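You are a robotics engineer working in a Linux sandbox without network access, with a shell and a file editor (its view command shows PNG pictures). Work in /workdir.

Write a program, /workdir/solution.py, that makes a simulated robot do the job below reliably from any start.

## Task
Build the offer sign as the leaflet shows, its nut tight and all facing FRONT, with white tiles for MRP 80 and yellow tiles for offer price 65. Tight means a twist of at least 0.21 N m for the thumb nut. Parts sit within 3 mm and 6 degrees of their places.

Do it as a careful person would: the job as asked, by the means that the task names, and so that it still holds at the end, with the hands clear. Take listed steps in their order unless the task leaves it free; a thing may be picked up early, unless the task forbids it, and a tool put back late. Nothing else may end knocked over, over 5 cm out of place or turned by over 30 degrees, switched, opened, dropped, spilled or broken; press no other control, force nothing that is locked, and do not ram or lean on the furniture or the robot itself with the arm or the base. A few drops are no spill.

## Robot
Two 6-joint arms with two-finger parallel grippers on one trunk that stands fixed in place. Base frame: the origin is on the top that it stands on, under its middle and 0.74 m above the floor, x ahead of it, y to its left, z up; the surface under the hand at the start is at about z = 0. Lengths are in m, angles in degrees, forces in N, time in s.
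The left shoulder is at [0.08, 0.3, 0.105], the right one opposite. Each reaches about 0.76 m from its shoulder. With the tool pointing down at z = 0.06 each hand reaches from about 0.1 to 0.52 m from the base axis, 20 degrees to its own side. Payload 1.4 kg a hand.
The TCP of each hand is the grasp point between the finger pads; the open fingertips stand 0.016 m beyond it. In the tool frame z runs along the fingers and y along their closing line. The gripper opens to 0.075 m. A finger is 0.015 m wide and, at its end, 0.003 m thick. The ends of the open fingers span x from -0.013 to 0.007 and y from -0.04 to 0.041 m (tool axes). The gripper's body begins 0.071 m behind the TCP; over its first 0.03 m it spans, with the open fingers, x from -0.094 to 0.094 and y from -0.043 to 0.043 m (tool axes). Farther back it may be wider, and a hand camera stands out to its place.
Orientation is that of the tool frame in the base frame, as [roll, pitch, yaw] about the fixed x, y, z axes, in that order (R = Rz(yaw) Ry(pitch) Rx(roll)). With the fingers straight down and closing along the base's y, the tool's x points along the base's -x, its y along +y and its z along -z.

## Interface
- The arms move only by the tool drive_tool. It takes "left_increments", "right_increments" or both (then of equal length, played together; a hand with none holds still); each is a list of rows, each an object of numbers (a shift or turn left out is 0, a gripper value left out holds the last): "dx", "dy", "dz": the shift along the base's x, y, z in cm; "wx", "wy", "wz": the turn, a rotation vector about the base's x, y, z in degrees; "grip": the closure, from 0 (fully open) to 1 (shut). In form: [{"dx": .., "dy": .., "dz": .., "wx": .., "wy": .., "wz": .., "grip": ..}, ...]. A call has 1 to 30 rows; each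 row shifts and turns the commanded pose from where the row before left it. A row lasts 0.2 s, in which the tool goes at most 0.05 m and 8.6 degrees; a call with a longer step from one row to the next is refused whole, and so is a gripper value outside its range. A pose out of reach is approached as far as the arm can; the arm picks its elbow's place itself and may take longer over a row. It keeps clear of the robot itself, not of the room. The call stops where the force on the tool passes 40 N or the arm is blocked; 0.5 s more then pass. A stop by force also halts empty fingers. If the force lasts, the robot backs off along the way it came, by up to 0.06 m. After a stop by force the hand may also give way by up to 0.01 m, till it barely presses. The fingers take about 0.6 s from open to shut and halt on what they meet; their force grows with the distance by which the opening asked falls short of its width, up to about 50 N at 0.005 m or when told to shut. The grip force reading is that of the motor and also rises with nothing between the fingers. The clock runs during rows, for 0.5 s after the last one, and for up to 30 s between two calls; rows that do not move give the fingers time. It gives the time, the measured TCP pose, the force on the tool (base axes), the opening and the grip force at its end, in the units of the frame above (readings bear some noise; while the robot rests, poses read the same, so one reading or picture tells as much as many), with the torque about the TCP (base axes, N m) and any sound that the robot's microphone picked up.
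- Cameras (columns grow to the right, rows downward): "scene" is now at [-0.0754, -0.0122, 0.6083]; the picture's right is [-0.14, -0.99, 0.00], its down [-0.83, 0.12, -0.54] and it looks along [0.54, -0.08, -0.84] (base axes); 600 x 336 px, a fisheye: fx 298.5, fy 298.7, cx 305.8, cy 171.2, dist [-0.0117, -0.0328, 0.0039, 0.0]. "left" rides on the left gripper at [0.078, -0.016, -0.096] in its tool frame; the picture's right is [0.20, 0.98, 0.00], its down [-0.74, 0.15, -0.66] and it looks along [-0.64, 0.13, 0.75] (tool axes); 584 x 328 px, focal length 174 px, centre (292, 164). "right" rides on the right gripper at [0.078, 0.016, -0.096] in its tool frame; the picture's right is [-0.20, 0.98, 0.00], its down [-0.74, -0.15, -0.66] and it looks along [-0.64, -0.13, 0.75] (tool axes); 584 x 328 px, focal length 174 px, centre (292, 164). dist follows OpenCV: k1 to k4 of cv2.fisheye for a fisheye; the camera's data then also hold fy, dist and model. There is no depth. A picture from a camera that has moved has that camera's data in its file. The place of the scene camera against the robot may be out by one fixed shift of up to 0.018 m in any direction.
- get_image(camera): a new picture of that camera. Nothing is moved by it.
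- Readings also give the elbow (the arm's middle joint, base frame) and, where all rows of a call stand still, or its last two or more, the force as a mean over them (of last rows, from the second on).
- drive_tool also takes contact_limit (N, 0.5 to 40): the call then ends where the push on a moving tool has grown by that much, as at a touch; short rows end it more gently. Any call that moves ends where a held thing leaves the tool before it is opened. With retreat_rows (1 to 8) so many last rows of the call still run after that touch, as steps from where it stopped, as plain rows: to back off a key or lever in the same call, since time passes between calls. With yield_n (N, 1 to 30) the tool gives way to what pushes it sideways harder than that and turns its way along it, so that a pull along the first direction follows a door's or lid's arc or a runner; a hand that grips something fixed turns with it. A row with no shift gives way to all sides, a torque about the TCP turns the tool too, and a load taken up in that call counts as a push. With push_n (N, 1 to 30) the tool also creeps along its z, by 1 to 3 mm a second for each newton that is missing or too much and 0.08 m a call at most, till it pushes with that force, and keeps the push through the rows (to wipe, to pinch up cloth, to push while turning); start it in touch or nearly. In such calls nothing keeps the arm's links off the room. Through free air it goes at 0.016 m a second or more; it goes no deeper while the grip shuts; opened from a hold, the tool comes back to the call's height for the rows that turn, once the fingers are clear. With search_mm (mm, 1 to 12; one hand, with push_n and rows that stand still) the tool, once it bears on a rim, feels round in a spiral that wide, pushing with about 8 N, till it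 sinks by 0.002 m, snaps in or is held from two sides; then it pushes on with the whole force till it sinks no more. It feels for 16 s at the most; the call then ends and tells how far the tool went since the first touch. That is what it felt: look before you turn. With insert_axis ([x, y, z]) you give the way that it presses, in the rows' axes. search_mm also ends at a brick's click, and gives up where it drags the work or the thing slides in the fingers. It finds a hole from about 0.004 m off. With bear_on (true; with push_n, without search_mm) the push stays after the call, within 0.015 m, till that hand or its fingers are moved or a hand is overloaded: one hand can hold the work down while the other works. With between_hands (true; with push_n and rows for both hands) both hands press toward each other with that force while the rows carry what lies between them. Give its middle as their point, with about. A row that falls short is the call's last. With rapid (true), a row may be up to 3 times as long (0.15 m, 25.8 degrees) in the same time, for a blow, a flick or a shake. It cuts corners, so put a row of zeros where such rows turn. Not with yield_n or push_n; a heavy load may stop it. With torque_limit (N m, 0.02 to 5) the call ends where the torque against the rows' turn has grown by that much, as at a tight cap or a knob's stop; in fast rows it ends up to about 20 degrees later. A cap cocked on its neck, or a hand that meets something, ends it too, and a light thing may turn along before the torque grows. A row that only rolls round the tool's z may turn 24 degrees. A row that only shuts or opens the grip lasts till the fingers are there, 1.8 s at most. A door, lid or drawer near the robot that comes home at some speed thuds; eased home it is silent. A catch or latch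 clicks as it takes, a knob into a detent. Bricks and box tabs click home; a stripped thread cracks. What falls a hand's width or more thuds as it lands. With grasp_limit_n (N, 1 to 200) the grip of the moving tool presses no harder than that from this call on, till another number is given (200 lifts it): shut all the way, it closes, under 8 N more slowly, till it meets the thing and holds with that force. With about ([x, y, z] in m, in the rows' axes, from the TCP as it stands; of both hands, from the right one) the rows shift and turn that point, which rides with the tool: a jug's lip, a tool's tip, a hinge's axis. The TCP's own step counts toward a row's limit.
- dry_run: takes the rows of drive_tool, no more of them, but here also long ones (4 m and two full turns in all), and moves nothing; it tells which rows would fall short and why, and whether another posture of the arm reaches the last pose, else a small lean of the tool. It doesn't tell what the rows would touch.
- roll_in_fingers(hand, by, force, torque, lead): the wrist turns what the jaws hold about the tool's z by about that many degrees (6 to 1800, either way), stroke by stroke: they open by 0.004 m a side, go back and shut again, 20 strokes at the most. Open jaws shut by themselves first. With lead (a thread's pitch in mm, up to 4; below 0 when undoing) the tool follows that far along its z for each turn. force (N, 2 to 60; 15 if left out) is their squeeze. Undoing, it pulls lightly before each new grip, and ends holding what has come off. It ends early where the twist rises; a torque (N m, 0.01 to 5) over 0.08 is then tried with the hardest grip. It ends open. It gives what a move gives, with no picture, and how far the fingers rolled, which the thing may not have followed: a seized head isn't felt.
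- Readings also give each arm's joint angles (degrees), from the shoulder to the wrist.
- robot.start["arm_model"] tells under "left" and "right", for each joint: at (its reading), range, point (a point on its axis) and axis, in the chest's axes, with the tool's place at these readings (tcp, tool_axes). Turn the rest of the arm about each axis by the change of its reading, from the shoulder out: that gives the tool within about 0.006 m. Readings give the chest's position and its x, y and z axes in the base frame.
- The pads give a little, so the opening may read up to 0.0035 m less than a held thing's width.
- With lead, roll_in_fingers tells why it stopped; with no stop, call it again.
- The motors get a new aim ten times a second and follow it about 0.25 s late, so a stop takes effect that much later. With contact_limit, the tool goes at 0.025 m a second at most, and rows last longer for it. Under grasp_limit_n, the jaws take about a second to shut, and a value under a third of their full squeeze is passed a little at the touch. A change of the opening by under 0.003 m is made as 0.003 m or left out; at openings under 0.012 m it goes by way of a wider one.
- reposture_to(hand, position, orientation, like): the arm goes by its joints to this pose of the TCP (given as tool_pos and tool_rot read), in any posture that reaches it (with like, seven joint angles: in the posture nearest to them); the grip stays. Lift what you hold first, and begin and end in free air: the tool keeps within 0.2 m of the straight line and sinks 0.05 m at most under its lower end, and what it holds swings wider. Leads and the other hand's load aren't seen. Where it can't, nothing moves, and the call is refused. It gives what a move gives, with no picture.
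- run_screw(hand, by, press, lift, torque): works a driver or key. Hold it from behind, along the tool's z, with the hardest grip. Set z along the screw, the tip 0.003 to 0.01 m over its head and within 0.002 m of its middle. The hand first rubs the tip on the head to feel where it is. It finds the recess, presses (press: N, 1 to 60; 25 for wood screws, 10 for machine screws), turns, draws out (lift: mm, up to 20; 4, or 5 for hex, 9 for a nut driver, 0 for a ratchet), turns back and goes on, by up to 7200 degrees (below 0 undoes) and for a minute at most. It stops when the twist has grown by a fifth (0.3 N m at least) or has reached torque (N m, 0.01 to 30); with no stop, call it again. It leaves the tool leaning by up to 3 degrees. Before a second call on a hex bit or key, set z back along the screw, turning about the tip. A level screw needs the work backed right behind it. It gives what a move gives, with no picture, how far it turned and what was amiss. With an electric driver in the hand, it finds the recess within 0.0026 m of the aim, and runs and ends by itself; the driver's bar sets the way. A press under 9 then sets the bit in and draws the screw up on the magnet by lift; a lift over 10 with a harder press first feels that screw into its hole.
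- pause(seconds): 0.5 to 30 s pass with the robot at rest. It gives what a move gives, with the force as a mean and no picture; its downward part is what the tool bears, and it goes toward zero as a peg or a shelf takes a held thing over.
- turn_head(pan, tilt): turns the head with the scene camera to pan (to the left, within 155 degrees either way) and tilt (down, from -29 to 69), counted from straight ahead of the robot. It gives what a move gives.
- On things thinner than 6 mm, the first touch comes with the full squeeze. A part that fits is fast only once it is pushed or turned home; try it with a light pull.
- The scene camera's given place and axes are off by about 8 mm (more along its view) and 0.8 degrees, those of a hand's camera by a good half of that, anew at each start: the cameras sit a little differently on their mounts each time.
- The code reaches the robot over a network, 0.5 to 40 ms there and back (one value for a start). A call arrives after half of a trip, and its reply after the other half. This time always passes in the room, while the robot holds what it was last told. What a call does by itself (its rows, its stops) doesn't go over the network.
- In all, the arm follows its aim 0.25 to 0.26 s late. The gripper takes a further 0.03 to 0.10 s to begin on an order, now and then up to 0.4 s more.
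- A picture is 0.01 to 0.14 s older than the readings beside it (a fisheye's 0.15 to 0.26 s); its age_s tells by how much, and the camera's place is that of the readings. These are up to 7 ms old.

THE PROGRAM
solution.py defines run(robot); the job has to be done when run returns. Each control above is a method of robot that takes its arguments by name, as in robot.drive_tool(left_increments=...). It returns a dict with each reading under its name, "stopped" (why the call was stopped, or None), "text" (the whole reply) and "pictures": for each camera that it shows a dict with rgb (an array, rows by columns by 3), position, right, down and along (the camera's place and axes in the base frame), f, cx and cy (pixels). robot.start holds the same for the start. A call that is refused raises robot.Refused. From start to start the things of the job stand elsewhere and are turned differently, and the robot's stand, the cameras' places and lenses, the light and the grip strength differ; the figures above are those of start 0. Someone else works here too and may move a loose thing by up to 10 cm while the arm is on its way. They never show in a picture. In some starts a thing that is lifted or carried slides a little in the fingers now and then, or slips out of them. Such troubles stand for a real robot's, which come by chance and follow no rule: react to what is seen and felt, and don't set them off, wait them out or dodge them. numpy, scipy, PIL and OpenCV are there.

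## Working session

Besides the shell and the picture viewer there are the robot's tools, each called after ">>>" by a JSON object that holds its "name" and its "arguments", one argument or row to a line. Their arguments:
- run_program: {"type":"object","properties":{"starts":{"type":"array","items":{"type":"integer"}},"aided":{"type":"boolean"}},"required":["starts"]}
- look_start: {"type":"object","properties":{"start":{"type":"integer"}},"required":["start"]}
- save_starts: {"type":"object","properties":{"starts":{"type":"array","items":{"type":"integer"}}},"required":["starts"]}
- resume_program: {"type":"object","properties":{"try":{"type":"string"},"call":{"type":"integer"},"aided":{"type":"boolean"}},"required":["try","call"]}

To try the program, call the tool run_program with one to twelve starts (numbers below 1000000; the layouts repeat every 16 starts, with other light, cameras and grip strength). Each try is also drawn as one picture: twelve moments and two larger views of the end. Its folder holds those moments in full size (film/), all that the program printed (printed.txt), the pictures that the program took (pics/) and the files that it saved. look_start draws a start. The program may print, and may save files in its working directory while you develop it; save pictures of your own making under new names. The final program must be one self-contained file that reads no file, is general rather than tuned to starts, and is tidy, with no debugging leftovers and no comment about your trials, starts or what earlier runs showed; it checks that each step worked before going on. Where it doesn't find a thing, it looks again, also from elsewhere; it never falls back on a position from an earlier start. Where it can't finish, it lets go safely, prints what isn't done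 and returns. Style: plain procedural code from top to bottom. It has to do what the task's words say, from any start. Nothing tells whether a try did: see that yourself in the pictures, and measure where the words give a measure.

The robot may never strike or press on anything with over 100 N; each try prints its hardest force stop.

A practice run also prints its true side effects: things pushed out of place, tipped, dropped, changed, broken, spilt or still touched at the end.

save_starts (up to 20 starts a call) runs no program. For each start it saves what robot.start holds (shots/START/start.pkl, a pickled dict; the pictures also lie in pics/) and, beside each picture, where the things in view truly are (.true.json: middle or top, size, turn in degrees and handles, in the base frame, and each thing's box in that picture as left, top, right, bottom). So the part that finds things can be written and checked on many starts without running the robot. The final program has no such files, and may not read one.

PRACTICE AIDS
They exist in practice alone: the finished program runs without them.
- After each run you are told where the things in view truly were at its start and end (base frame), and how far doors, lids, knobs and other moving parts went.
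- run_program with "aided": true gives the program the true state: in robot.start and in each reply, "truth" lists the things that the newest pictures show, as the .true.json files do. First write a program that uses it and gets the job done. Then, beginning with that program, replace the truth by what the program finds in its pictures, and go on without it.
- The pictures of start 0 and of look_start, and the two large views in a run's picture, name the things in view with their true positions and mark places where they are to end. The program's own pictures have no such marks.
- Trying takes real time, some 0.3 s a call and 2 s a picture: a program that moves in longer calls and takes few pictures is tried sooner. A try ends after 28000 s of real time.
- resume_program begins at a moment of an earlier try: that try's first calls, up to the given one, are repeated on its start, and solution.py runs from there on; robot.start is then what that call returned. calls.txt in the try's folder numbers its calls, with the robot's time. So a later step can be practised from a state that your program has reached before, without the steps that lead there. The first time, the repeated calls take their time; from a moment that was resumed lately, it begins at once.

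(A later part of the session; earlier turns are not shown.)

```bash
cd /workdir && cat /tmp/mc_nut.txt; sed -n 420,900p solution.py
```

```text
    pixels = project(pic, points)
    return (points[..., 2] > 0.02) & (pixels > margin).all(-1) & (pixels < pic.size - 1 - margin).all(-1)


def table_colour(pic, eye):
    """Colour of the bare table top, or None where too little of it shows."""
    rows, columns = np.mgrid[2:pic.size[1]:5, 2:pic.size[0]:5]
    lines = sight_lines(pic, np.stack([columns, rows], -1)) @ eye[:3, :3].T
    spots = eye[:3, 3] - lines * eye[2, 3] / np.minimum(lines[..., 2:], -0.001)
    colours = pic.rgb[rows, columns]
    bright = colours.max(-1)
    bare = (np.abs(spots[..., :2] - [0.26, 0]) < [0.26, 0.42]).all(-1)
    bare &= (bright > 80) & (colours.min(-1) > 0.68 * bright)
    return np.median(colours[bare], 0) if bare.sum() > 150 else None


def material_maps(colours):
    """Likeness to each material of colours that are given relative to the table top's."""
    r, g, b = np.moveaxis(colours, -1, 0)
    top = colours.max(-1)
    r_g, g_b, r_b = (r - g) / (top + 0.06), (g - b) / (top + 0.06), (r - b) / (top + 0.06)
    maps = np.ones(top.shape + (8,), np.float32)
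    maps[..., RED] = ramp(r_g, 0.22, 0.42) * ramp(g_b, 0.17, 0.08)
    maps[..., YELLOW] = ramp(np.minimum(r_b, g_b), 0.35, 0.55) * ramp(r_g, 0.2, 0.1) * ramp(top, 0.25, 0.4)
    maps[..., GREEN] = ramp(-r_g, 0.03, 0.11) * ramp(g_b, 0.05, 0.15) * ramp(top, 0.85, 0.65)
    maps[..., WOOD] = ramp(r_b, 0.12, 0.25) * ramp(r_g, 0.05, 0.12) * ramp(r_g, 0.45, 0.35) * ramp(g_b, 0.03, 0.08)
    maps[..., DARK] = ramp(top, 0.72, 0.48) * ramp((np.maximum(r, g) - b) / (top + 0.35), 0.15, 0.07)
    maps[..., GREY] = ramp(np.maximum(r_b - 0.2, g_b), 0.02, -0.08) * ramp(top, 0.12, 0.25)
    maps[..., PALE] = maps[..., GREY] * ramp(top, 0.45, 0.7)
    return maps


def facing_edges(part, eye):
    """The part's edges that face an eye in its frame: point, tangent, material on the left and on the right, facing.

    The right material is -1 on the part's outline, where something else lies behind the edge.
    The facing tells how squarely the eye sees the face beside the edge.
    """
    edges = part.edges
    view = eye - edges[:, :3]
    view /= np.linalg.norm(view, axis=1, keepdims=True)
    left, right = (edges[:, 6:9] * view).sum(1), (edges[:, 9:12] * view).sum(1)
    left_seen, right_seen, rim = left > 0.02, right > 0.02, edges[:, 13] == HOLE
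    crease = (np.minimum(left, right) > 0.1) & (part.creases | (edges[:, 12] != edges[:, 13]))
    keep = np.where(rim, left > 0.15, (left_seen != right_seen) | crease)
    rows = [np.c_[edges[:, :3], edges[:, 3:6] * np.where(left_seen, 1, -1)[:, None],
                  np.where(left_seen, edges[:, 12], edges[:, 13]), np.where(crease | rim, edges[:, 13], -1),
                  np.maximum(left, right)][keep]]
    distance = np.hypot(eye[0], eye[1])
    for radius, low, high, material, count in part.rods:
        for side in (-1, 1) if distance > 1.2 * radius else ():
            angle = np.arctan2(eye[1], eye[0]) + side * np.arccos(radius / distance)
            rows += [[radius * np.cos(angle), radius * np.sin(angle), z, 0, 0, side, material, -1, 1]
                     for z in np.linspace(low, high, count + 2)[1:-1]]
    return np.vstack(rows)


def hides(solids, eye, points, grow):
    """Which of the points the solids hide from the eye, all in one frame; eyes and points broadcast."""
    hidden = False
    for planes in (body.planes for body in solids):
        rate = (points - eye) @ planes[:, :3].T + 1e-12
        crossing = (grow - planes[:, 3] - eye @ planes[:, :3].T) / rate
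        enter, leave = np.where(rate < 0, crossing, 0).max(-1), np.where(rate > 0, crossing, 1).min(-1)
        hidden = hidden | (np.maximum(enter, 0) < np.minimum(leave, 1))
    return hidden


def find_edges(pic, edges, spread):
    """Looks along each edge sample's normal for the step that suits its materials: offset and trust."""
    reach = int(5 * max(0.8, spread.max())) + 5
    steps = np.arange(-reach, reach + 1) * 0.5
    at = edges.pixel[:, None] + steps[:, None] * edges.normal[:, None]
    along = edges.normal[:, None, ::-1] * [1, -1]
    colours = sum(sample(pic.rgb, at + k * along) for k in (-1, 0, 1)) / 3
    maps = np.concatenate([sample(pic.maps[..., :4], at), sample(pic.maps[..., 4:], at)], -1)
    each = np.arange(len(at))
    left, right = maps[each, :, edges.left], maps[each, :, np.minimum(edges.right, METAL)]
    change = colours[:, 6:-4] - colours[:, 4:-6]
    strength = np.linalg.norm(change, axis=2)
    light = colours.max(-1) + 5
    shadow = ramp(light[:, 9:-1] / light[:, 1:-9], 1.9, 2.7) * (edges.left[:, None] == DARK)  # dark, yet much lighter
    beyond = np.select(
        [edges.right[:, None] == HOLE, edges.right[:, None] >= 0, edges.left[:, None] >= GREY],
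        [change[..., 0] < 0, np.maximum(right[:, 9:-1], right[:, 8:-2]), 1.0],
        np.maximum(1 - 0.85 * np.minimum(left[:, 9:-1], left[:, 8:-2]), shadow))
    trust = np.maximum(left[:, 1:-9], left[:, 2:-8]) * beyond * strength / (strength + 14)
    trust[:, 1:-1] *= (strength[:, 1:-1] >= strength[:, :-2]) & (strength[:, 1:-1] > strength[:, 2:])
    trust[:, [0, -1]] = 0
    strongest = cv2.dilate(strength, np.ones((1, 9), np.uint8)) + 1e-6
    rank = trust * (strength / strongest) ** 2 * np.exp(-0.5 * (steps[5:-5] / spread[:, None]) ** 2)
    best = np.clip(rank.argmax(1), 1, rank.shape[1] - 2)
    a, b, c = (strength[each, best + k] for k in (-1, 0, 1))
    offset = steps[5:-5][best] + 0.25 * np.clip((a - c) / np.minimum(a - 2 * b + c, -1e-6), -1, 1)
    offset += EDGE_BIAS * np.sign(change[each, best].sum(1))
    return offset, trust[each, best] * (rank[each, best] > 0.01)


# ---------------------------------------------------------------- the estimate
# Each thing has a pose on a parent (the table, a hand or another thing) and six states: a twist in its own frame.

PARTS = ["foot", "rail", "rack", "stand", "header", "nut", "column"] + TILES
CAMERAS = ["scene camera", "left camera", "right camera"]
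STATES = 2 * len(ARM_SPREAD) + 6 * len(PARTS + CAMERAS)


def spread_of(x, y, z, roll, pitch, yaw):
    """Standard deviations of a twist, from millimetres and degrees."""
    return np.array([x * MM, y * MM, z * MM, roll * DEG, pitch * DEG, yaw * DEG])


def read_pose(reading, hand):
    pose = shift(*reading[hand + "_tool_pos"])
    pose[:3, :3] = Rotation.from_euler("xyz", reading[hand + "_tool_rot"], degrees=True).as_matrix()
    return pose


def given_eye(picture):
    pose = shift(*picture["position"])
    pose[:3, :3] = Rotation.from_matrix(np.c_[picture["right"], picture["down"], picture["along"]]).as_matrix()
    return pose


def new_state(robot):
    s = SimpleNamespace(robot=robot, reading=robot.start, arms={}, things={}, cov=np.zeros((STATES, STATES)),
                        random=np.random.default_rng(0), table={}, heights=0, clutter=None, seen=False,
                        last_seen={}, lookalikes=[], site=None, rail_checked=False, nut_snug=False, jobs=list(JOBS))
    for k, hand in enumerate(HANDS):
        pose, at = read_pose(robot.start, hand), slice(k * len(ARM_SPREAD), (k + 1) * len(ARM_SPREAD))
        q = backward(hand, pose)
        s.arms[hand] = SimpleNamespace(at=at, errors=ARM_MEAN.copy(), q=q, aim=q, slack=np.zeros(6),
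                                       sticks=np.array([-STICTION, STICTION]), dead_ends=[],
                                       width=robot.start[hand + "_width"])
        s.cov[at, at] = np.diag(ARM_SPREAD ** 2)
        mount = inverse(pose) @ given_eye(robot.start["pictures"][hand])
        enter(s, hand + " camera", hand, mount, spread_of(5, 5, 5, 0.45, 0.45, 0.45))
    return s


def enter(s, name, parent, pose, spread, kind=None):
    """Puts a thing into the estimate and forgets what was known of it."""
    first = 2 * len(ARM_SPREAD) + 6 * (PARTS + CAMERAS).index(name)
    at = slice(first, first + 6)
    s.things[name] = SimpleNamespace(at=at, parent=parent, pose=pose, model=MODELS.get(kind or name), kind=kind or name)
    s.cov[at], s.cov[:, at] = 0, 0
    s.cov[at, at] = np.diag(spread ** 2)


def loosen(s, name, spread, frame=np.eye(4)):
    """Allows for a small unseen move of a thing, in a frame that is given in its own."""
    root = adjoint(frame) * spread
    s.cov[s.things[name].at, s.things[name].at] += root @ root.T


def turn_round(s, name):
    """Takes the other side of a part for its front."""
    thing, signs = s.things[name], np.array([-1, -1, 1, -1, -1, 1])
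    thing.pose = thing.pose @ turn(2, np.pi)
    s.cov[thing.at] *= signs[:, None]
    s.cov[:, thing.at] *= signs


def forget(s, name):
    s.last_seen[name] = pose_of(s, name)
    del s.things[name]


def parent_of(s, name):
    return s.things[name].parent if name in s.things else None


def held_by(s, hand):
    return next((name for name in PARTS if parent_of(s, name) == hand), None)


def riders_of(s, parent):
    """The parts that move with a hand or a part."""
    direct = [name for name in PARTS if parent_of(s, name) == parent]
    return direct + [name for rider in direct for name in riders_of(s, rider)]


def pose_of(s, name):
    if name in HANDS:
        return true_pose(s, name, s.arms[name].q)
    return np.eye(4) if name == "table" else pose_of(s, s.things[name].parent) @ s.things[name].pose


def slope_of(s, name):
    """Twist of a hand or thing, in its own frame, for a change of each state."""
    slope = np.zeros((6, STATES))
    if name in HANDS:
        arm = s.arms[name]
        q = arm.q + joint_errors(name, arm, arm.q)
        twists = joint_twists(name, q)
        slope[:, arm.at] = np.hstack([adjoint(inverse(forward(name, q)) @ BASE[name]), twists,
                                      twists * weight_levers(name, arm.q), -twists * arm.slack, twists])
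    elif name != "table":
        thing = s.things[name]
        slope = adjoint(inverse(thing.pose)) @ slope_of(s, thing.parent)
        slope[:, thing.at] += np.eye(6)
    return slope


def relative(s, name, seen_from):
    """Pose of one thing in another's frame, and its slope."""
    pose = inverse(pose_of(s, seen_from)) @ pose_of(s, name)
    return pose, slope_of(s, name) - adjoint(inverse(pose)) @ slope_of(s, seen_from)


def hand_over(s, name, parent):
    """Lets a thing ride on another parent from now on, where it is."""
    thing = s.things[name]
    pose, slope = relative(s, name, parent)
    change = np.eye(STATES)
    change[thing.at] = slope
    s.cov = change @ s.cov @ change.T
    thing.pose, thing.parent = pose, parent


def nudge(s, change):
    for arm in s.arms.values():
        arm.errors = arm.errors + change[arm.at]
    for thing in s.things.values():
        thing.pose = thing.pose @ from_twist(change[thing.at])


def observe(s, name, seen_from, pose, weight, offset=np.eye(4)):
    """Takes in that a frame on the thing has this pose in another's frame, with the given information matrix."""
    values, vectors = np.linalg.eigh((weight + weight.T) / 2)
    root, total = (vectors * np.sqrt(np.maximum(values, 0))).T, np.zeros(STATES)
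    for _ in range(2):
        now, slope = relative(s, name, seen_from)
        slope = root @ adjoint(inverse(offset)) @ slope
        gain = s.cov @ slope.T @ np.linalg.inv(slope @ s.cov @ slope.T + np.eye(6))
        change = gain @ (root @ to_twist(inverse(now @ offset) @ pose) + slope @ total) - total
        nudge(s, change)
        total += change
    s.cov -= gain @ slope @ s.cov
    s.cov = (s.cov + s.cov.T) / 2


def allow_for_move(s, hand, size):
    """After a move the joints' play is another one, and their offsets are known a little less well."""
    arm = s.arms[hand]
    play, offsets = (np.arange(STATES)[arm.at][which] for which in (PLAY, OFFSET))
    arm.errors[PLAY] = 0
    s.cov[play], s.cov[:, play] = 0, 0
    s.cov[play, play] = (0.07 * DEG) ** 2
    s.cov[offsets, offsets] += (0.1 * DEG) ** 2 * size


def finger_offset(s, hand, side):
    return shift(0, side * s.arms[hand].width / 2, 0)


def hand_bodies(s, hand):
    """Name, pose and solids of each piece of an arm."""
    arm, tool = s.arms[hand], pose_of(s, hand)
    poses = base_error(hand, arm.errors) @ np.array(links(hand, arm.q + joint_errors(hand, arm, arm.q)))
    bodies = [(hand + " link", pose, solids) for pose, solids in zip(poses, LINK_SOLIDS)]
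    bodies += [(f"{hand} finger {side}", tool @ finger_offset(s, hand, side), FINGERS[side].solids) for side in FINGERS]
    return bodies + [(hand + " body", tool, [BODY]), (hand + " camera", tool, CAMERA_SOLIDS[hand])]


def all_bodies(s):
    parts = [(name, pose_of(s, name), s.things[name].model.solids) for name in PARTS if name in s.things]
    return parts + hand_bodies(s, "left") + hand_bodies(s, "right") + MOUNTINGS


# ---------------------------------------------------------------- fitting the parts to a picture

PIXEL_NOISE = 0.9
FIT_SLACK = spread_of(0.12, 0.12, 0.12, 0.06, 0.06, 0.06)  # what a close picture can't tell, however many edges it has


def prepare(s, camera, picture):
    """A picture with its lens data and material maps."""
    rgb = picture["rgb"].astype(np.float32)
    pic = SimpleNamespace(camera=camera + " camera", rgb=rgb, size=np.array(rgb.shape[1::-1]), slopes={},
                          focal=np.array([picture["f"], picture.get("fy", picture["f"])]),
                          centre=np.array([picture["cx"], picture["cy"]]) - 0.5,
                          dist=np.r_[picture["dist"][::-1], 1] if picture.get("model") == "fisheye" else None)
    colour = table_colour(pic, pose_of(s, pic.camera))
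    if colour is not None:
        s.table[camera] = colour
    pic.table = s.table.get(camera, np.full(3, np.percentile(rgb, 70))).astype(np.float32)
    pic.maps = material_maps(cv2.GaussianBlur(rgb, (0, 0), 0.6) / pic.table)
    return pic


def unhidden(pic, bodies, name, eye, points):
    """Which points, given in the camera's frame, lie in the picture with nothing before them."""
    keep = in_frame(pic, points)
    for other, pose, solids in bodies:
        if other != pic.camera and keep.any():
            local = inverse(pose) @ eye
            grow = -0.4 * MM if other == name else 0.8 * MM
            keep[keep] = ~hides(solids, local[:3, 3], apply(local, points[keep]), grow)
    return keep


def visible_rows(pic, bodies, name, part, eye, view):
    """The edges of a part that show when it has the pose `view` in the camera's frame."""
    rows = facing_edges(part, inverse(view)[:3, 3])
    bodies = [body for body in bodies if body[0] != name] + [(name, eye @ view, part.solids)]
    rows = rows[unhidden(pic, bodies, name, eye, apply(view, rows[:, :3]))]
    sight = rows[:, :3] - inverse(view)[:3, 3]
    return rows[np.linalg.norm(np.cross(sight, rows[:, 3:6]), axis=1) > 0.3 * np.linalg.norm(sight, axis=1)]


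def edge_image(pic, rows, view):
    """Pixels and normals of the edge samples, and how the pixels move with a twist of the part."""
    pixel = project(pic, apply(view, rows[:, :3]))
    moves = np.stack([project(pic, apply(view, rows[:, :3] + 1e-6 * axis)) - pixel for axis in np.eye(3)], -1) / 1e-6
    tangent = np.einsum("nij,nj->ni", moves, rows[:, 3:6])
    normal = tangent[:, ::-1] * [-1, 1] / np.linalg.norm(tangent, axis=1, keepdims=True)
    motion = np.concatenate([moves, np.cross(rows[:, None, :3], moves)], -1)
    left, right = rows[:, 6].astype(int), rows[:, 7].astype(int)
    return SimpleNamespace(pixel=pixel, normal=normal, motion=motion, slope=np.einsum("ni,nij->nj", normal, motion),
                           facing=rows[:, 8], left=left, right=right,
                           border=(left < METAL) & (left != right) & (right != HOLE))


def material_slopes(pic, blur):
    if blur not in pic.slopes:
        maps = cv2.GaussianBlur(pic.maps[..., :METAL], (0, 0), blur)
        pic.slopes[blur] = np.stack(np.gradient(maps, axis=(1, 0)), -1) * blur * 2.5
    return pic.slopes[blur]


def rough_twist(pic, edges, cov):
    """Random search, within the covariance, for the twist that lays the outline on its material's border."""
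    values, vectors = np.linalg.eigh(cov)
    root, use = vectors * np.sqrt(np.maximum(values, 0)), edges.border
    motion, random = edges.motion[use] @ root, np.random.default_rng(0)
    best, scale, reach = np.zeros(6), 1.0, np.sqrt((motion ** 2).sum() / use.sum())
    while reach * scale > 1:
        tries = best + scale * np.vstack([np.zeros(6), random.normal(size=(1500, 6))])
        pixels = np.rint(edges.pixel[use] + np.einsum("nij,kj->kni", motion, tries)).astype(int)
        columns, rows = np.moveaxis(np.clip(pixels, 0, pic.size - 1), -1, 0)
        slopes = material_slopes(pic, int(np.clip(0.6 * reach * scale + 0.5, 1, 4)))[rows, columns, edges.left[use]]
        score = -np.minimum((slopes * edges.normal[use]).sum(-1), 0.2).mean(1)
        best, scale = tries[np.argmax(score - 0.008 * (tries ** 2).sum(1))], 0.4 * scale
    return root @ best


def distinctness(edges):
    """How much each edge sample counts: less where they crowd, little beside a band too thin to show its colour."""
    gaps = edges.pixel[:, None] - edges.pixel
    distance, across = np.linalg.norm(gaps, axis=2), np.abs(np.einsum("nmi,ni->nm", gaps, edges.normal))
    thin = (np.abs(edges.normal @ edges.normal.T) > 0.97) & (across > 0.4) & (across < 2.5) & (distance < 6)
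    return np.where(thin.any(1) | (edges.facing < 0.25), 0.2, 1) / np.maximum((distance < 2).sum(1) / 2, 1)


def fit_part(pic, bodies, name, part, eye, view, cov):
    """Fits a part's edges, starting from its expected pose in the camera's frame; None if too little shows."""
    rows = visible_rows(pic, bodies, name, part, eye, view)
    edges = edge_image(pic, rows, view)
    coloured = edges.border.sum() >= 10
    if not coloured and (edges.left == METAL).sum() < 20:
        return None
    slack = np.diag(FIT_SLACK ** 2) * max(1, np.linalg.norm(view[:3, 3]) / 0.15) ** 3
    prior = np.linalg.inv(cov + slack)
    twist, widest = rough_twist(pic, edges, cov) if coloured else np.zeros(6), 3.0
    for step in range(6):
        fitted = view @ from_twist(twist)
        if step in (0, 3):
            rows = visible_rows(pic, bodies, name, part, eye, fitted)
            if len(rows) < 10:
                return None
        edges = edge_image(pic, rows, fitted)
        spread = np.clip(np.sqrt(np.einsum("ni,ij,nj->n", edges.slope, cov, edges.slope)), 0.9, max(widest, 0.9))
        offset, trust = find_edges(pic, edges, spread)
        change = np.zeros(6)
        for _ in range(3):
            weights = trust / (1 + ((offset - edges.slope @ change) / (0.6 * spread)) ** 2) ** 2 / PIXEL_NOISE ** 2
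            weight = edges.slope.T @ (edges.slope * weights[:, None])
            pull = edges.slope.T @ (weights * offset)
            change = np.linalg.solve(weight + prior, pull - prior @ twist)
        twist, widest = twist + change, 0.7 * widest
    found = (trust > 0.2) & (np.abs(offset - edges.slope @ change) < 1)
    metal = edges.left == METAL
    telling = [edges.border] * int(coloured) + [metal] * int(not coloured or name == "column" and metal.sum() >= 20)
    counted = np.array(telling) * distinctness(edges)
    measured = np.linalg.solve(weight + 1e-3 * prior, pull + 1e-3 * prior @ change)
    return SimpleNamespace(
        view=fitted @ from_twist(change), measured=fitted @ from_twist(measured), edges=edges, found=found,
        weight=weight @ np.linalg.inv(np.eye(6) + slack @ weight),
        share=(counted @ found / np.maximum(counted.sum(1), 5)).max(), surprise=twist @ prior @ twist,
        lengthwise=np.average(found, weights=edges.slope[:, 2 if name == "column" else 0] ** 2 + 1e-9))


def fits_well(fit):
    return fit is not None and fit.share > 0.45 and fit.surprise < 45


def fit_into_estimate(s, pic, name, label, part, offset=np.eye(4)):
    """Fits a part that rides on `name` and, if it fits, takes it into the estimate."""
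    view, slope = relative(s, name, pic.camera)
    slope = adjoint(inverse(offset)) @ slope
    fit = fit_part(pic, all_bodies(s), label, part, pose_of(s, pic.camera), view @ offset, slope @ s.cov @ slope.T)
    if fit is not None and parent_of(s, name) in HANDS:
        if np.linalg.norm((fit.view - view)[:3, 3]) > 0.005:
            fit.share *= 0.68  # a long slide in the fingers takes clearer proof
        if name == "column":
            fit.share *= fit.lengthwise  # its sides fit however far it has slid
    if fits_well(fit):
        weight = fit.weight
        if name in HANDS:
            weight = weight @ np.linalg.inv(np.eye(6) + np.diag(spread_of(0.4, 0.25, 0.6, 0.3, 0.3, 0.3) ** 2) @ weight)
        observe(s, name, pic.camera, fit.measured, weight, offset)
    return fit


def fit_fingers(s, pic, hand):
    """The open fingers in the hand's own picture tell how the camera sits on it."""
    for side, finger in FINGERS.items():
        fit_into_estimate(s, pic, hand, f"{hand} finger {side}", finger, finger_offset(s, hand, side))


def fit_picture(s, pic, names=PARTS):
    """Takes all parts that show into the estimate; gives the fit of each, None where it doesn't show."""
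    fits = {}
    for again in (False, True):
        for name in names:
            if name in s.things and not (again and (fits[name] is None or fits_well(fits[name]))):
                fits[name] = fit_into_estimate(s, pic, name, name, s.things[name].model)
    return fits


def fit_together(s, pic, hand):
    """Fits the parts to a hand's picture so that most of them agree.

    A part that has been moved draws the camera after it if it is fitted first. So where several don't fit, other
    parts are tried first, and at last the arm's errors are sought anew.
    """
    def take(cov, errors, poses):
        s.cov, s.arms[hand].errors, s.arms[OTHER[hand]].errors = cov.copy(), *errors
        for thing, pose in zip(s.things.values(), poses):
            thing.pose = pose

    def estimate():
        errors = s.arms[hand].errors, s.arms[OTHER[hand]].errors
        return s.cov.copy(), errors, [thing.pose for thing in s.things.values()]

    start, outcomes, at = estimate(), [], s.arms[hand].at
    for first, anew in ((0, 0), (1, 0), (2, 0), (0, 1), (2, 1)):
        take(*start)
        s.cov[at, at] += anew * np.diag(ARM_SPREAD ** 2)
        fits = fit_picture(s, pic, PARTS[first:] + PARTS[:first])
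        weights = {name: 0.3 if name in TILES else 1 for name in fits if fits[name] is not None}
        amiss = sum(weights[name] for name in weights if fits[name].share < 0.3)
        agreeing = sum(weights[name] for name in weights if fits_well(fits[name]))
        outcomes.append((agreeing - amiss - 2.5 * anew - 0.4 * first, fits, estimate()))
        if amiss < 1.8:
            break
    _, fits, best = max(outcomes, key=lambda outcome: outcome[0])
    take(*best)
    return fits


# ---------------------------------------------------------------- finding things on the table

CELL = 0.003
GRID = np.stack(np.meshgrid(np.arange(-0.06, 0.69, CELL), np.arange(-0.63, 0.63, CELL), indexing="ij"), -1)
TOPS = {"foot": FOOT_TOP, "rail": 0.026, "rack": RACK_TOP, "stand": STAND_TOP, "nut": 0.012,
        "column": COLUMN_HEIGHT, "lying column": 0.022}
LOOSE, ROUND = ("foot", "rail", "nut", "column"), ("nut", "column")
IN_HOLDER = {"rack": spread_of(0.4, 0.4, 0.2, 1, 0.3, 0.7), "stand": spread_of(0.7, 0.7, 0.2, 2.5, 0.1, 0.3)}
LEAST_LIKENESS = {"nut": 0.72}


def lies(pose):
    return abs(pose[2, 2]) < 0.7


def on_table(pose):
    """The nearest pose in which a part stands on the table, or in which the column lies on it."""
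    if lies(pose):
        return shift(*apply(pose, COLUMN_HEIGHT / 2 * Z)[:2], 0) @ turn(2, np.arctan2(pose[1, 2], pose[0, 2])) @ LYING
    return shift(*pose[:2, 3], 0) @ turn(2, yaw_of(pose))
```

```bash
cd /workdir && sed -n 900,1230p solution.py
```

```text
    return shift(*pose[:2, 3], 0) @ turn(2, yaw_of(pose))


def table_spread(name, pose, distance, angle):
    """Spread of a part that may be off along the table top by so many millimetres and degrees."""
    up = np.abs(pose[2, :3]) > 0.7
    return spread_of(*np.where(up, 0.1, distance), *np.where(up, angle * (lies(pose) or name not in ROUND), 0.05))


def pattern(name, x, y):
    """Where each material speaks for the part, or against it, in a view from above."""
    def within(width, depth, at_x=0.0, at_y=0.0):
        return 1.0 * ((np.abs(x - at_x) < width / 2) & (np.abs(y - at_y) < depth / 2))

    def between(inner, outer):
        return 1.0 * ((np.hypot(x, y) >= inner) & (np.hypot(x, y) < outer))

    if name == "foot":
        label = within(0.09, 0.02, 0, -0.038)
        return {DARK: 2 * within(0.158, 0.108) - within(0.19, 0.14) - label, YELLOW: 3 * label}
    if name == "rail":
        return {RED: 1.5 * within(0.276, 0.03) - 0.5 * within(0.31, 0.05)}
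    if name == "rack":
        return {WOOD: 1.6 * within(0.165, 0.115) - 0.6 * within(0.19, 0.14)}
    if name == "stand":
        return {WOOD: 1.5 * within(0.3, 0.04) - 0.5 * within(0.33, 0.06)}
    if name == "lying column":
        return {PALE: 1.6 * within(0.07, 0.02) - 0.6 * within(0.095, 0.048)}
    if name == "nut":
        return {DARK: between(0, 0.015) - 0.5 * between(0.02, 0.028)}
    return {PALE: between(0.006, 0.012) - 0.3 * between(0.016, 0.023),
            DARK: 6 * between(0, 0.0035) - between(0.007, 0.012)}


def top_view(pic, eye, bodies, height):
    """The material maps on a level plane, and where that plane shows."""
    points = apply(inverse(eye), np.concatenate([GRID, np.full(GRID.shape[:2] + (1,), height)], -1))
    pixels = project(pic, points)
    coarse = points[::2, ::2]
    shows = unhidden(pic, bodies, None, eye, coarse.reshape(-1, 3)).reshape(coarse.shape[:2])
    maps = np.concatenate([sample(pic.maps[..., :4], pixels), sample(pic.maps[..., 4:], pixels)], -1)
    return maps, np.kron(shows, np.ones((2, 2), bool))[:GRID.shape[0], :GRID.shape[1]]


def candidates(pic, eye, bodies, name, allowed):
    """The poses on the table at which the picture looks most like the part."""
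    maps, shows = top_view(pic, eye, bodies, TOPS[name])
    half = 10 if name in ROUND else 56
    spots = np.stack(np.meshgrid(*[np.arange(-half, half + 1) * CELL] * 2, [0], indexing="ij"), -1)[:, :, 0]
    yaws = [0] if name in ROUND else np.arange(0, 360 if name == "foot" else 180, 5) * DEG
    scores = np.zeros((len(yaws),) + GRID.shape[:2], np.float32)
    for score, yaw in zip(scores, yaws):
        local = apply(turn(2, -yaw), spots)
        for material, weights in pattern(name, local[..., 0], local[..., 1]).items():
            score += cv2.filter2D(maps[..., material] * shows, -1, weights, borderType=cv2.BORDER_CONSTANT)
    best, poses = scores.max(0) * allowed, []
    while len(poses) < (8 if name in ROUND else 3) and best.max() > 3:
        at = np.unravel_index(best.argmax(), best.shape)
        poses.append(shift(*GRID[at], 0) @ turn(2, yaws[scores[:, at[0], at[1]].argmax()]))
        best[np.linalg.norm(GRID - GRID[at], axis=-1) < 0.025] = 0
    return [pose for pose in poses
            if all(depth_in(solids, apply(inverse(place) @ pose, 0.008 * Z)) < -0.008 for _, place, solids in bodies)]


def depth_in(solids, points):
    """How deep each point lies inside the solids; negative outside, by no more than its distance."""
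    return np.max([-(points @ body.planes[:, :3].T + body.planes[:, 3]).max(-1) for body in solids], 0)


def find(s, pic, name, near=None):
    """The best fit of a part on the table, anywhere or near its last pose; None if the picture shows none."""
    eye, best, best_score = pose_of(s, pic.camera), None, LEAST_LIKENESS.get(name, 0.5)
    bodies = [body for body in all_bodies(s) if body[0] not in riders_of(s, name) + [name]]
    allowed = (np.abs(GRID - [0.33, 0]) < [0.29, 0.5]).all(-1)
    if near is not None:
        allowed &= np.linalg.norm(GRID - near[:2, 3], axis=-1) < 0.16 + 2 * near[2, 3]
    for middle in s.lookalikes if pic.camera == "scene camera" else ():
        allowed &= np.linalg.norm(GRID - middle[:2], axis=-1) > 0.025
    poses = candidates(pic, eye, bodies, name, allowed)
    if name == "rack":
        poses += [pose @ turn(2, np.pi) for pose in poses]
    if name == "column" and near is not None:
        x, y, yaw = s.random.normal(0, [0.005, 0.002, 3 * DEG], (20, 3)).T  # its sheen has edges of its own
        tries = shift(x, y, 0) @ turn(2, yaw + np.arange(20) * np.pi) @ LYING
        poses += [pose @ step for pose in candidates(pic, eye, bodies, "lying column", allowed) for step in tries]
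    rise = eye[2, :3] @ slope_of(s, pic.camera)[:3]
    for pose in poses:
        view = inverse(eye) @ pose
        along_sight = np.r_[inverse(view)[:3, 3] / eye[2, 3] * np.sqrt(rise @ s.cov @ rise), 0, 0, 0]
        cov = np.diag(table_spread(name, pose, 6, 3) ** 2) + np.outer(along_sight, along_sight)
        fit = fit_part(pic, bodies, name, AS_FOUND[name], eye, view, cov)
        if fits_well(fit) and likeness(s, pic, name, fit) > best_score:
            best, best_score = fit, likeness(s, pic, name, fit)
    return best


def enter_found(s, pic, name, fit):
    pose = on_table(pose_of(s, pic.camera) @ fit.view)
    enter(s, name, "table", pose, table_spread(name, pose, 60, 20))
    rough = np.linalg.inv(np.eye(6) + np.diag(spread_of(2, 2, 4, 2, 2, 1) ** 2) @ fit.weight)
    observe(s, name, pic.camera, fit.measured, fit.weight @ rough)
    if name == "rail":
        s.rail_checked = False
    if name == "stand" and pose[1, 1] < 0:
        turn_round(s, name)
    for rider, kind, place in RIDERS.get(name, ()):
        enter(s, rider, name, shift(*place), IN_HOLDER[name], kind)


def tints(colours):
    """Brightness, blueness and greenness of colours given relative to the table top's, and which are unlike it."""
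    light = colours.mean(-1) + 1e-3
    blue, green = (colours[..., 2] - colours[..., 0]) / light, np.abs(colours[..., 1] / light - 1)
    return light, blue, green, (np.abs(blue) > 0.16) | (green > 0.07) | (light < 0.4)


def likeness(s, pic, name, fit):
    """How well a fit shows that the part is there. Small parts need bare table round them, the column a dark bore."""
    def colours(image, points):
        return sample(image, project(pic, apply(fit.view, points)[None]))[0]

    def shows(points):
        return unhidden(pic, bodies, None, eye, apply(fit.view, points))

    worth = fit.share * (name == "column" or min(1, fit.found.sum() / 25))
    spokes, eye = apply(turn(2, np.arange(24) * 15 * DEG), X), pose_of(s, pic.camera)
    bodies = [body for body in all_bodies(s) if body[0] != name] + [(name, eye @ fit.view, MODELS[name].solids)]
    if lies(eye @ fit.view):
        back = apply(inverse(LYING), spokes * [0.028, 0.004, 0] + 0.02 * Z)
        ring = apply(inverse(LYING), spokes * [0.052, 0.028, 0] + 0.02 * Z)
        inside, outside = colours(pic.maps[..., PALE], back), colours(pic.maps[..., PALE], ring) * shows(ring)
        contrast = np.percentile(inside, 30) - np.percentile(outside, 85)
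        return worth * (0.5 + 0.5 * fit.lengthwise) * ramp(contrast, 0, 0.4)
    if name in ROUND:
        ring = np.vstack([0.023 * spokes, 0.031 * spokes])
        unlike = tints(colours(pic.rgb, ring) / pic.table)[-1][shows(ring)]
        worth *= ramp(unlike.sum() / (len(unlike) + 3), 0.65, 0.25)
    if name == "column":
        light = colours(pic.rgb, np.vstack([np.zeros(3), 0.009 * spokes]) + COLUMN_HEIGHT * Z).sum(1) / pic.table.sum()
        rim = np.sort(light[1:])[2]
        worth *= ramp(rim - light[0], 0.1, 0.3) * ramp(rim, 0.4, 0.55)
    return worth


def map_clutter(s, pic):
    """Distance field of all that stands about and is no part of the job: pale cards lean back, the rest is cartons."""
    eye = pose_of(s, pic.camera)
    light, blue, green, tinted = tints(cv2.GaussianBlur(pic.rgb, (0, 0), 1) / pic.table)
    cards = (blue > 0.06) & (blue < 0.3) & (green < 0.04) & (light > 0.65)
    cards = ndimage.grey_closing(ndimage.binary_opening(cards, np.ones((4, 4))).astype(np.float32), 25)
    points = apply(inverse(eye), np.concatenate([GRID[::2, ::2], 0 * GRID[::2, ::2, :1]], -1))
    pixels = project(pic, points)
    tall = [body for body in all_bodies(s) if body[0] not in LOOSE or parent_of(s, body[0]) != "table"]
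    masks = [unhidden(pic, bodies, None, eye, points.reshape(-1, 3)) for bodies in (all_bodies(s), tall)]
    shows, renewed = (ndimage.grey_erosion(mask.reshape(points.shape[:2]), 5) for mask in masks)
    taken = sample(np.maximum(ndimage.grey_closing(tinted.astype(np.float32), 3), cards), pixels) > 0.5
    taken = ndimage.grey_opening(taken & shows, 3)
    leaning = np.minimum(2.8 * 2 * CELL * (ndimage.distance_transform_edt(taken) + 0.5), 0.28)
    heights = taken * np.where(ndimage.binary_dilation(sample(cards, pixels) > 0.5, iterations=2), leaning, 0.09)
    s.heights, s.seen = np.where(renewed, heights, s.heights), s.seen | renewed
    s.clutter = 2 * CELL * (ndimage.distance_transform_edt(s.heights[..., None] <= np.arange(60) * 2 * CELL) - 0.5)


# ---------------------------------------------------------------- driving the arms
# The joints stick till the command leads them by STICTION, so each command is given that lead.

ROW_SHIFT, ROW_TURN = 0.04, 7.5 * DEG


def take_reading(s, reading):
    s.reading = reading
    for hand, arm in s.arms.items():
        q = backward(hand, read_pose(reading, hand))
        if np.abs(q - arm.q).max() > 0.08 * DEG:
            allow_for_move(s, hand, np.abs(q - arm.q).max())
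            arm.slack = np.clip(arm.slack + (q - arm.q) / (0.2 * DEG), -1, 1)
        arm.q, arm.width = q, reading[hand + "_width"]


def rows_through(hand, aims, pace=1.0):
    """Rows for drive_tool that lead through the joint angles, each within a row's limits."""
    rows = []
    for a, b in zip(aims, aims[1:]):
        poses = forward(hand, np.linspace(a, b, 9))
        far = np.linalg.norm(np.diff(poses[:, :3, 3], axis=0), axis=1).max() / ROW_SHIFT
        turned = Rotation.from_matrix(poses[1:, :3, :3] @ inverse(poses[:-1, :3, :3])).magnitude().max() / ROW_TURN
        count = int(8 * max(far, turned, np.abs(b - a).max() / 8 / ROW_TURN) / pace) + 2
        poses = forward(hand, np.linspace(a, b, count))
        shifts = 100 * np.diff(poses[:, :3, 3], axis=0)
        turns = Rotation.from_matrix(poses[1:, :3, :3] @ inverse(poses[:-1, :3, :3])).as_rotvec(degrees=True)
        rows += [dict(zip(("dx", "dy", "dz", "wx", "wy", "wz"), row)) for row in np.c_[shifts, turns].tolist()]
    return rows


def drive(s, hand, aims, pace=1.0, rest=1, retries=2, **options):
    """Commands the joint angles one after the other. Where the wrist meets its end, it goes on from there."""
    arm, load = s.arms[hand], held_by(s, hand)
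    aims = np.array([arm.aim] + [np.clip(aim, JOINT_LOW - 0.5 * DEG, JOINT_HIGH + 0.5 * DEG) for aim in aims])
    rows = rows_through(hand, aims, pace) + [{} for _ in range(rest)]
    for first in range(0, len(rows), 30):
        take_reading(s, s.robot.drive_tool(**{hand + "_increments": rows[first:first + 30]}, **options))
        trouble = s.reading["stopped"] or ("out of reach" in s.reading["text"] and "out of reach")
        if s.reading["stopped"]:
            for each in s.arms.values():
                each.aim = each.q.copy()
        elif trouble:
            arm.aim = arm.q + arm.sticks.mean(0)
        if load and arm.width < 0.003:
            forget(s, load)
            raise Setback(f"the {load} slipped out")
        if "joint 4 at its end" in s.reading["text"] and arm.q[3] > 0 and retries and not s.reading["stopped"]:
            arm.aim[3] = JOINT_HIGH[3] + 1.5 * DEG
            gaps = np.linalg.norm(aims - arm.q, axis=1)
            leg = np.argmin(gaps[:-1] + gaps[1:] - np.linalg.norm(np.diff(aims, axis=0), axis=1))
            return drive(s, hand, aims[leg + 1:], pace, rest, retries - 1, **options)
        if trouble:
            raise Setback(f"the {hand} arm stopped: {trouble}")
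    arm.aim = aims[-1]


def set_opening(s, hand, opening, **options):
    take_reading(s, s.robot.drive_tool(**{hand + "_increments": [{"grip": float(1 - opening / OPEN)}]}, **options))


def relax(s, hand):
    """Takes the command back to where the arm is, so that it no longer presses on anything."""
    arm = s.arms[hand]
    drive(s, hand, [arm.q + arm.sticks.mean(0)], pace=0.3)


def with_lead(arm, path):
    """Commands that bring the sticking joints along the path."""
    if np.isnan(path).any():
        raise Setback("a pose is out of reach")
    aims, at, lead = [], arm.q, arm.aim - arm.q
    for q in path:
        moves = np.abs(q - at) > 0.1 * DEG
        lead = np.where(moves, np.where(q > at, arm.sticks[1], arm.sticks[0]), lead)
        at = np.where(moves, q, at)
        aims.append(at + lead)
    return aims


def adjust_sticks(arm, change):
    """Corrects the leads that the joints need either way, as far as their friction can account for."""
    low, high = arm.sticks + change
    middle = np.clip((low + high) / 2, -1.3 * STICTION, 1.3 * STICTION)
    arm.sticks = middle + np.outer((-1, 1), np.clip((high - low) / 2, 0.5 * STICTION, 1.4 * STICTION))


JOINT_SETS = np.array(list(np.ndindex(*[2] * 6)), bool)[1:]


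def settle(s, hand, goal, point, tolerance, tries=10):
    """Brings a frame that rides on the tool to the goal, within a tolerance for each of its six freedoms.

    No joint can be set finer than about a tenth of a degree, so each try moves as few of them as it can.
    """
    arm, extra = s.arms[hand], np.zeros(6)
    for attempt in range(tries + 1):
        error = to_twist(inverse(pose_of(s, hand) @ point) @ goal) / tolerance
        if np.abs(error).max() < 1 or attempt == tries:
            return np.abs(error).max()
        slope = adjoint(inverse(point)) @ joint_twists(hand, arm.q) / tolerance[:, None]
        options = []
        for joints in JOINT_SETS:
            part, step = slope[:, joints], np.zeros(6)
            step[joints] = np.linalg.solve(part.T @ part + np.eye(joints.sum()) / (4 * DEG) ** 2, part.T @ error)
            step = np.clip(arm.q + step, JOINT_LOW, JOINT_HIGH + 0.3 * DEG) - arm.q
            scatter = (slope ** 2) @ (joints * (0.12 * DEG) ** 2)
            options.append((((error - slope @ step) ** 2 + scatter).sum() + 0.02 * joints.sum(), step))
        step = min(options, key=lambda option: option[0])[1]
        before, way = arm.q, (step > 0).astype(int)
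        lead = np.where(step != 0, arm.sticks[way, range(6)] + extra * (extra * step > 0), arm.sticks.mean(0))
        drive(s, hand, [arm.q + step + lead], rest=2)
        moved = (arm.q - before) * np.sign(step) > 0.13 * DEG
        surprise = moved * np.clip(arm.aim - arm.q - arm.sticks[way, range(6)], -0.6 * DEG, 0.6 * DEG)
        adjust_sticks(arm, surprise * np.where(np.arange(2)[:, None] == way, 0.55, 0.15))
        extra = np.where(moved, 0, extra * (extra * step > 0) + 0.12 * DEG * np.sign(step))


def follow(s, hand, path, **options):
    drive(s, hand, with_lead(s.arms[hand], path), **options)


def pin_command(s, hand):
    """Stops and long runs of rows leave it unsure where the command lies; a move on the spot sets it anew."""
    aim = np.clip(s.arms[hand].q, JOINT_LOW, JOINT_HIGH)
    pose = forward(hand, aim)
    angles = Rotation.from_matrix(pose[:3, :3]).as_euler("xyz", degrees=True)
    with suppress(s.robot.Refused):
        take_reading(s, s.robot.reposture_to(hand=hand, position=pose[:3, 3].tolist(), orientation=angles.tolist(),
                                             like=s.reading[hand + "_joint angles"]))
        s.arms[hand].aim = aim


def follow_freely(s, hand, path, **options):
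    """A move through free air; where the joints come to rest also tells what lead they need."""
    arm = s.arms[hand]
    pin_command(s, hand)
    last = path[-1] - ([arm.q] + list(path))[-2]
    follow(s, hand, path, rest=2, **options)
    surprise = (np.abs(last) > DEG) * (arm.aim - arm.q - arm.sticks[1 * (last > 0), range(6)])
    adjust_sticks(arm, 0.5 * np.clip(surprise, -DEG, DEG))


# ---------------------------------------------------------------- room to move

AMPLE = 0.04  # a clearance beyond this counts for nothing more
ARM_BERTH = 0.025  # extra room that one arm leaves the other
LEAST_OUTREACH = 0.05  # with the wrist nearer to the arm's first axis, the arm can't follow a path of the tool
PARKED = {hand: np.array([30 * SIDE[hand], -10, 80, 65, 0, 0]) * DEG for hand in HANDS}
PARKED_LINKS = {hand: [(hand + " link", *link) for link in zip(links(hand, PARKED[hand]), LINK_SOLIDS[:2])]
                for hand in HANDS}


def skin(solids, spacing):
    """Points spread over the surfaces of the solids."""
    points = []
    for body in solids:
        for a, b, c in body.corners[ConvexHull(body.corners).simplices]:
            count = int(3 * max(np.linalg.norm(b - a), np.linalg.norm(c - a), np.linalg.norm(c - b)) / spacing) + 1
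            u, v = np.tril_indices(count + 1)
            points.append(a + np.outer(count - u, b - a) / count + np.outer(v, c - a) / count)
    corners = [body.corners for body in solids]
    points, kept = np.vstack(corners + points), []
    while len(points):
        kept.append(points[0])
        points = points[np.linalg.norm(points - points[0], axis=1) > 0.75 * spacing]
    return np.array(kept)
```

```bash
cd /workdir && cat /tmp/mc_nut.txt; pgrep -fa t43; cp solution.py dev/final_043.py; rm -rf dev/src_w14; cp -r src dev/src_w14; grep -n "note(\|checkpoint\|truth\|open(" solution.py
```

```text
15658 timeout 560 python t43.py nut 4
```

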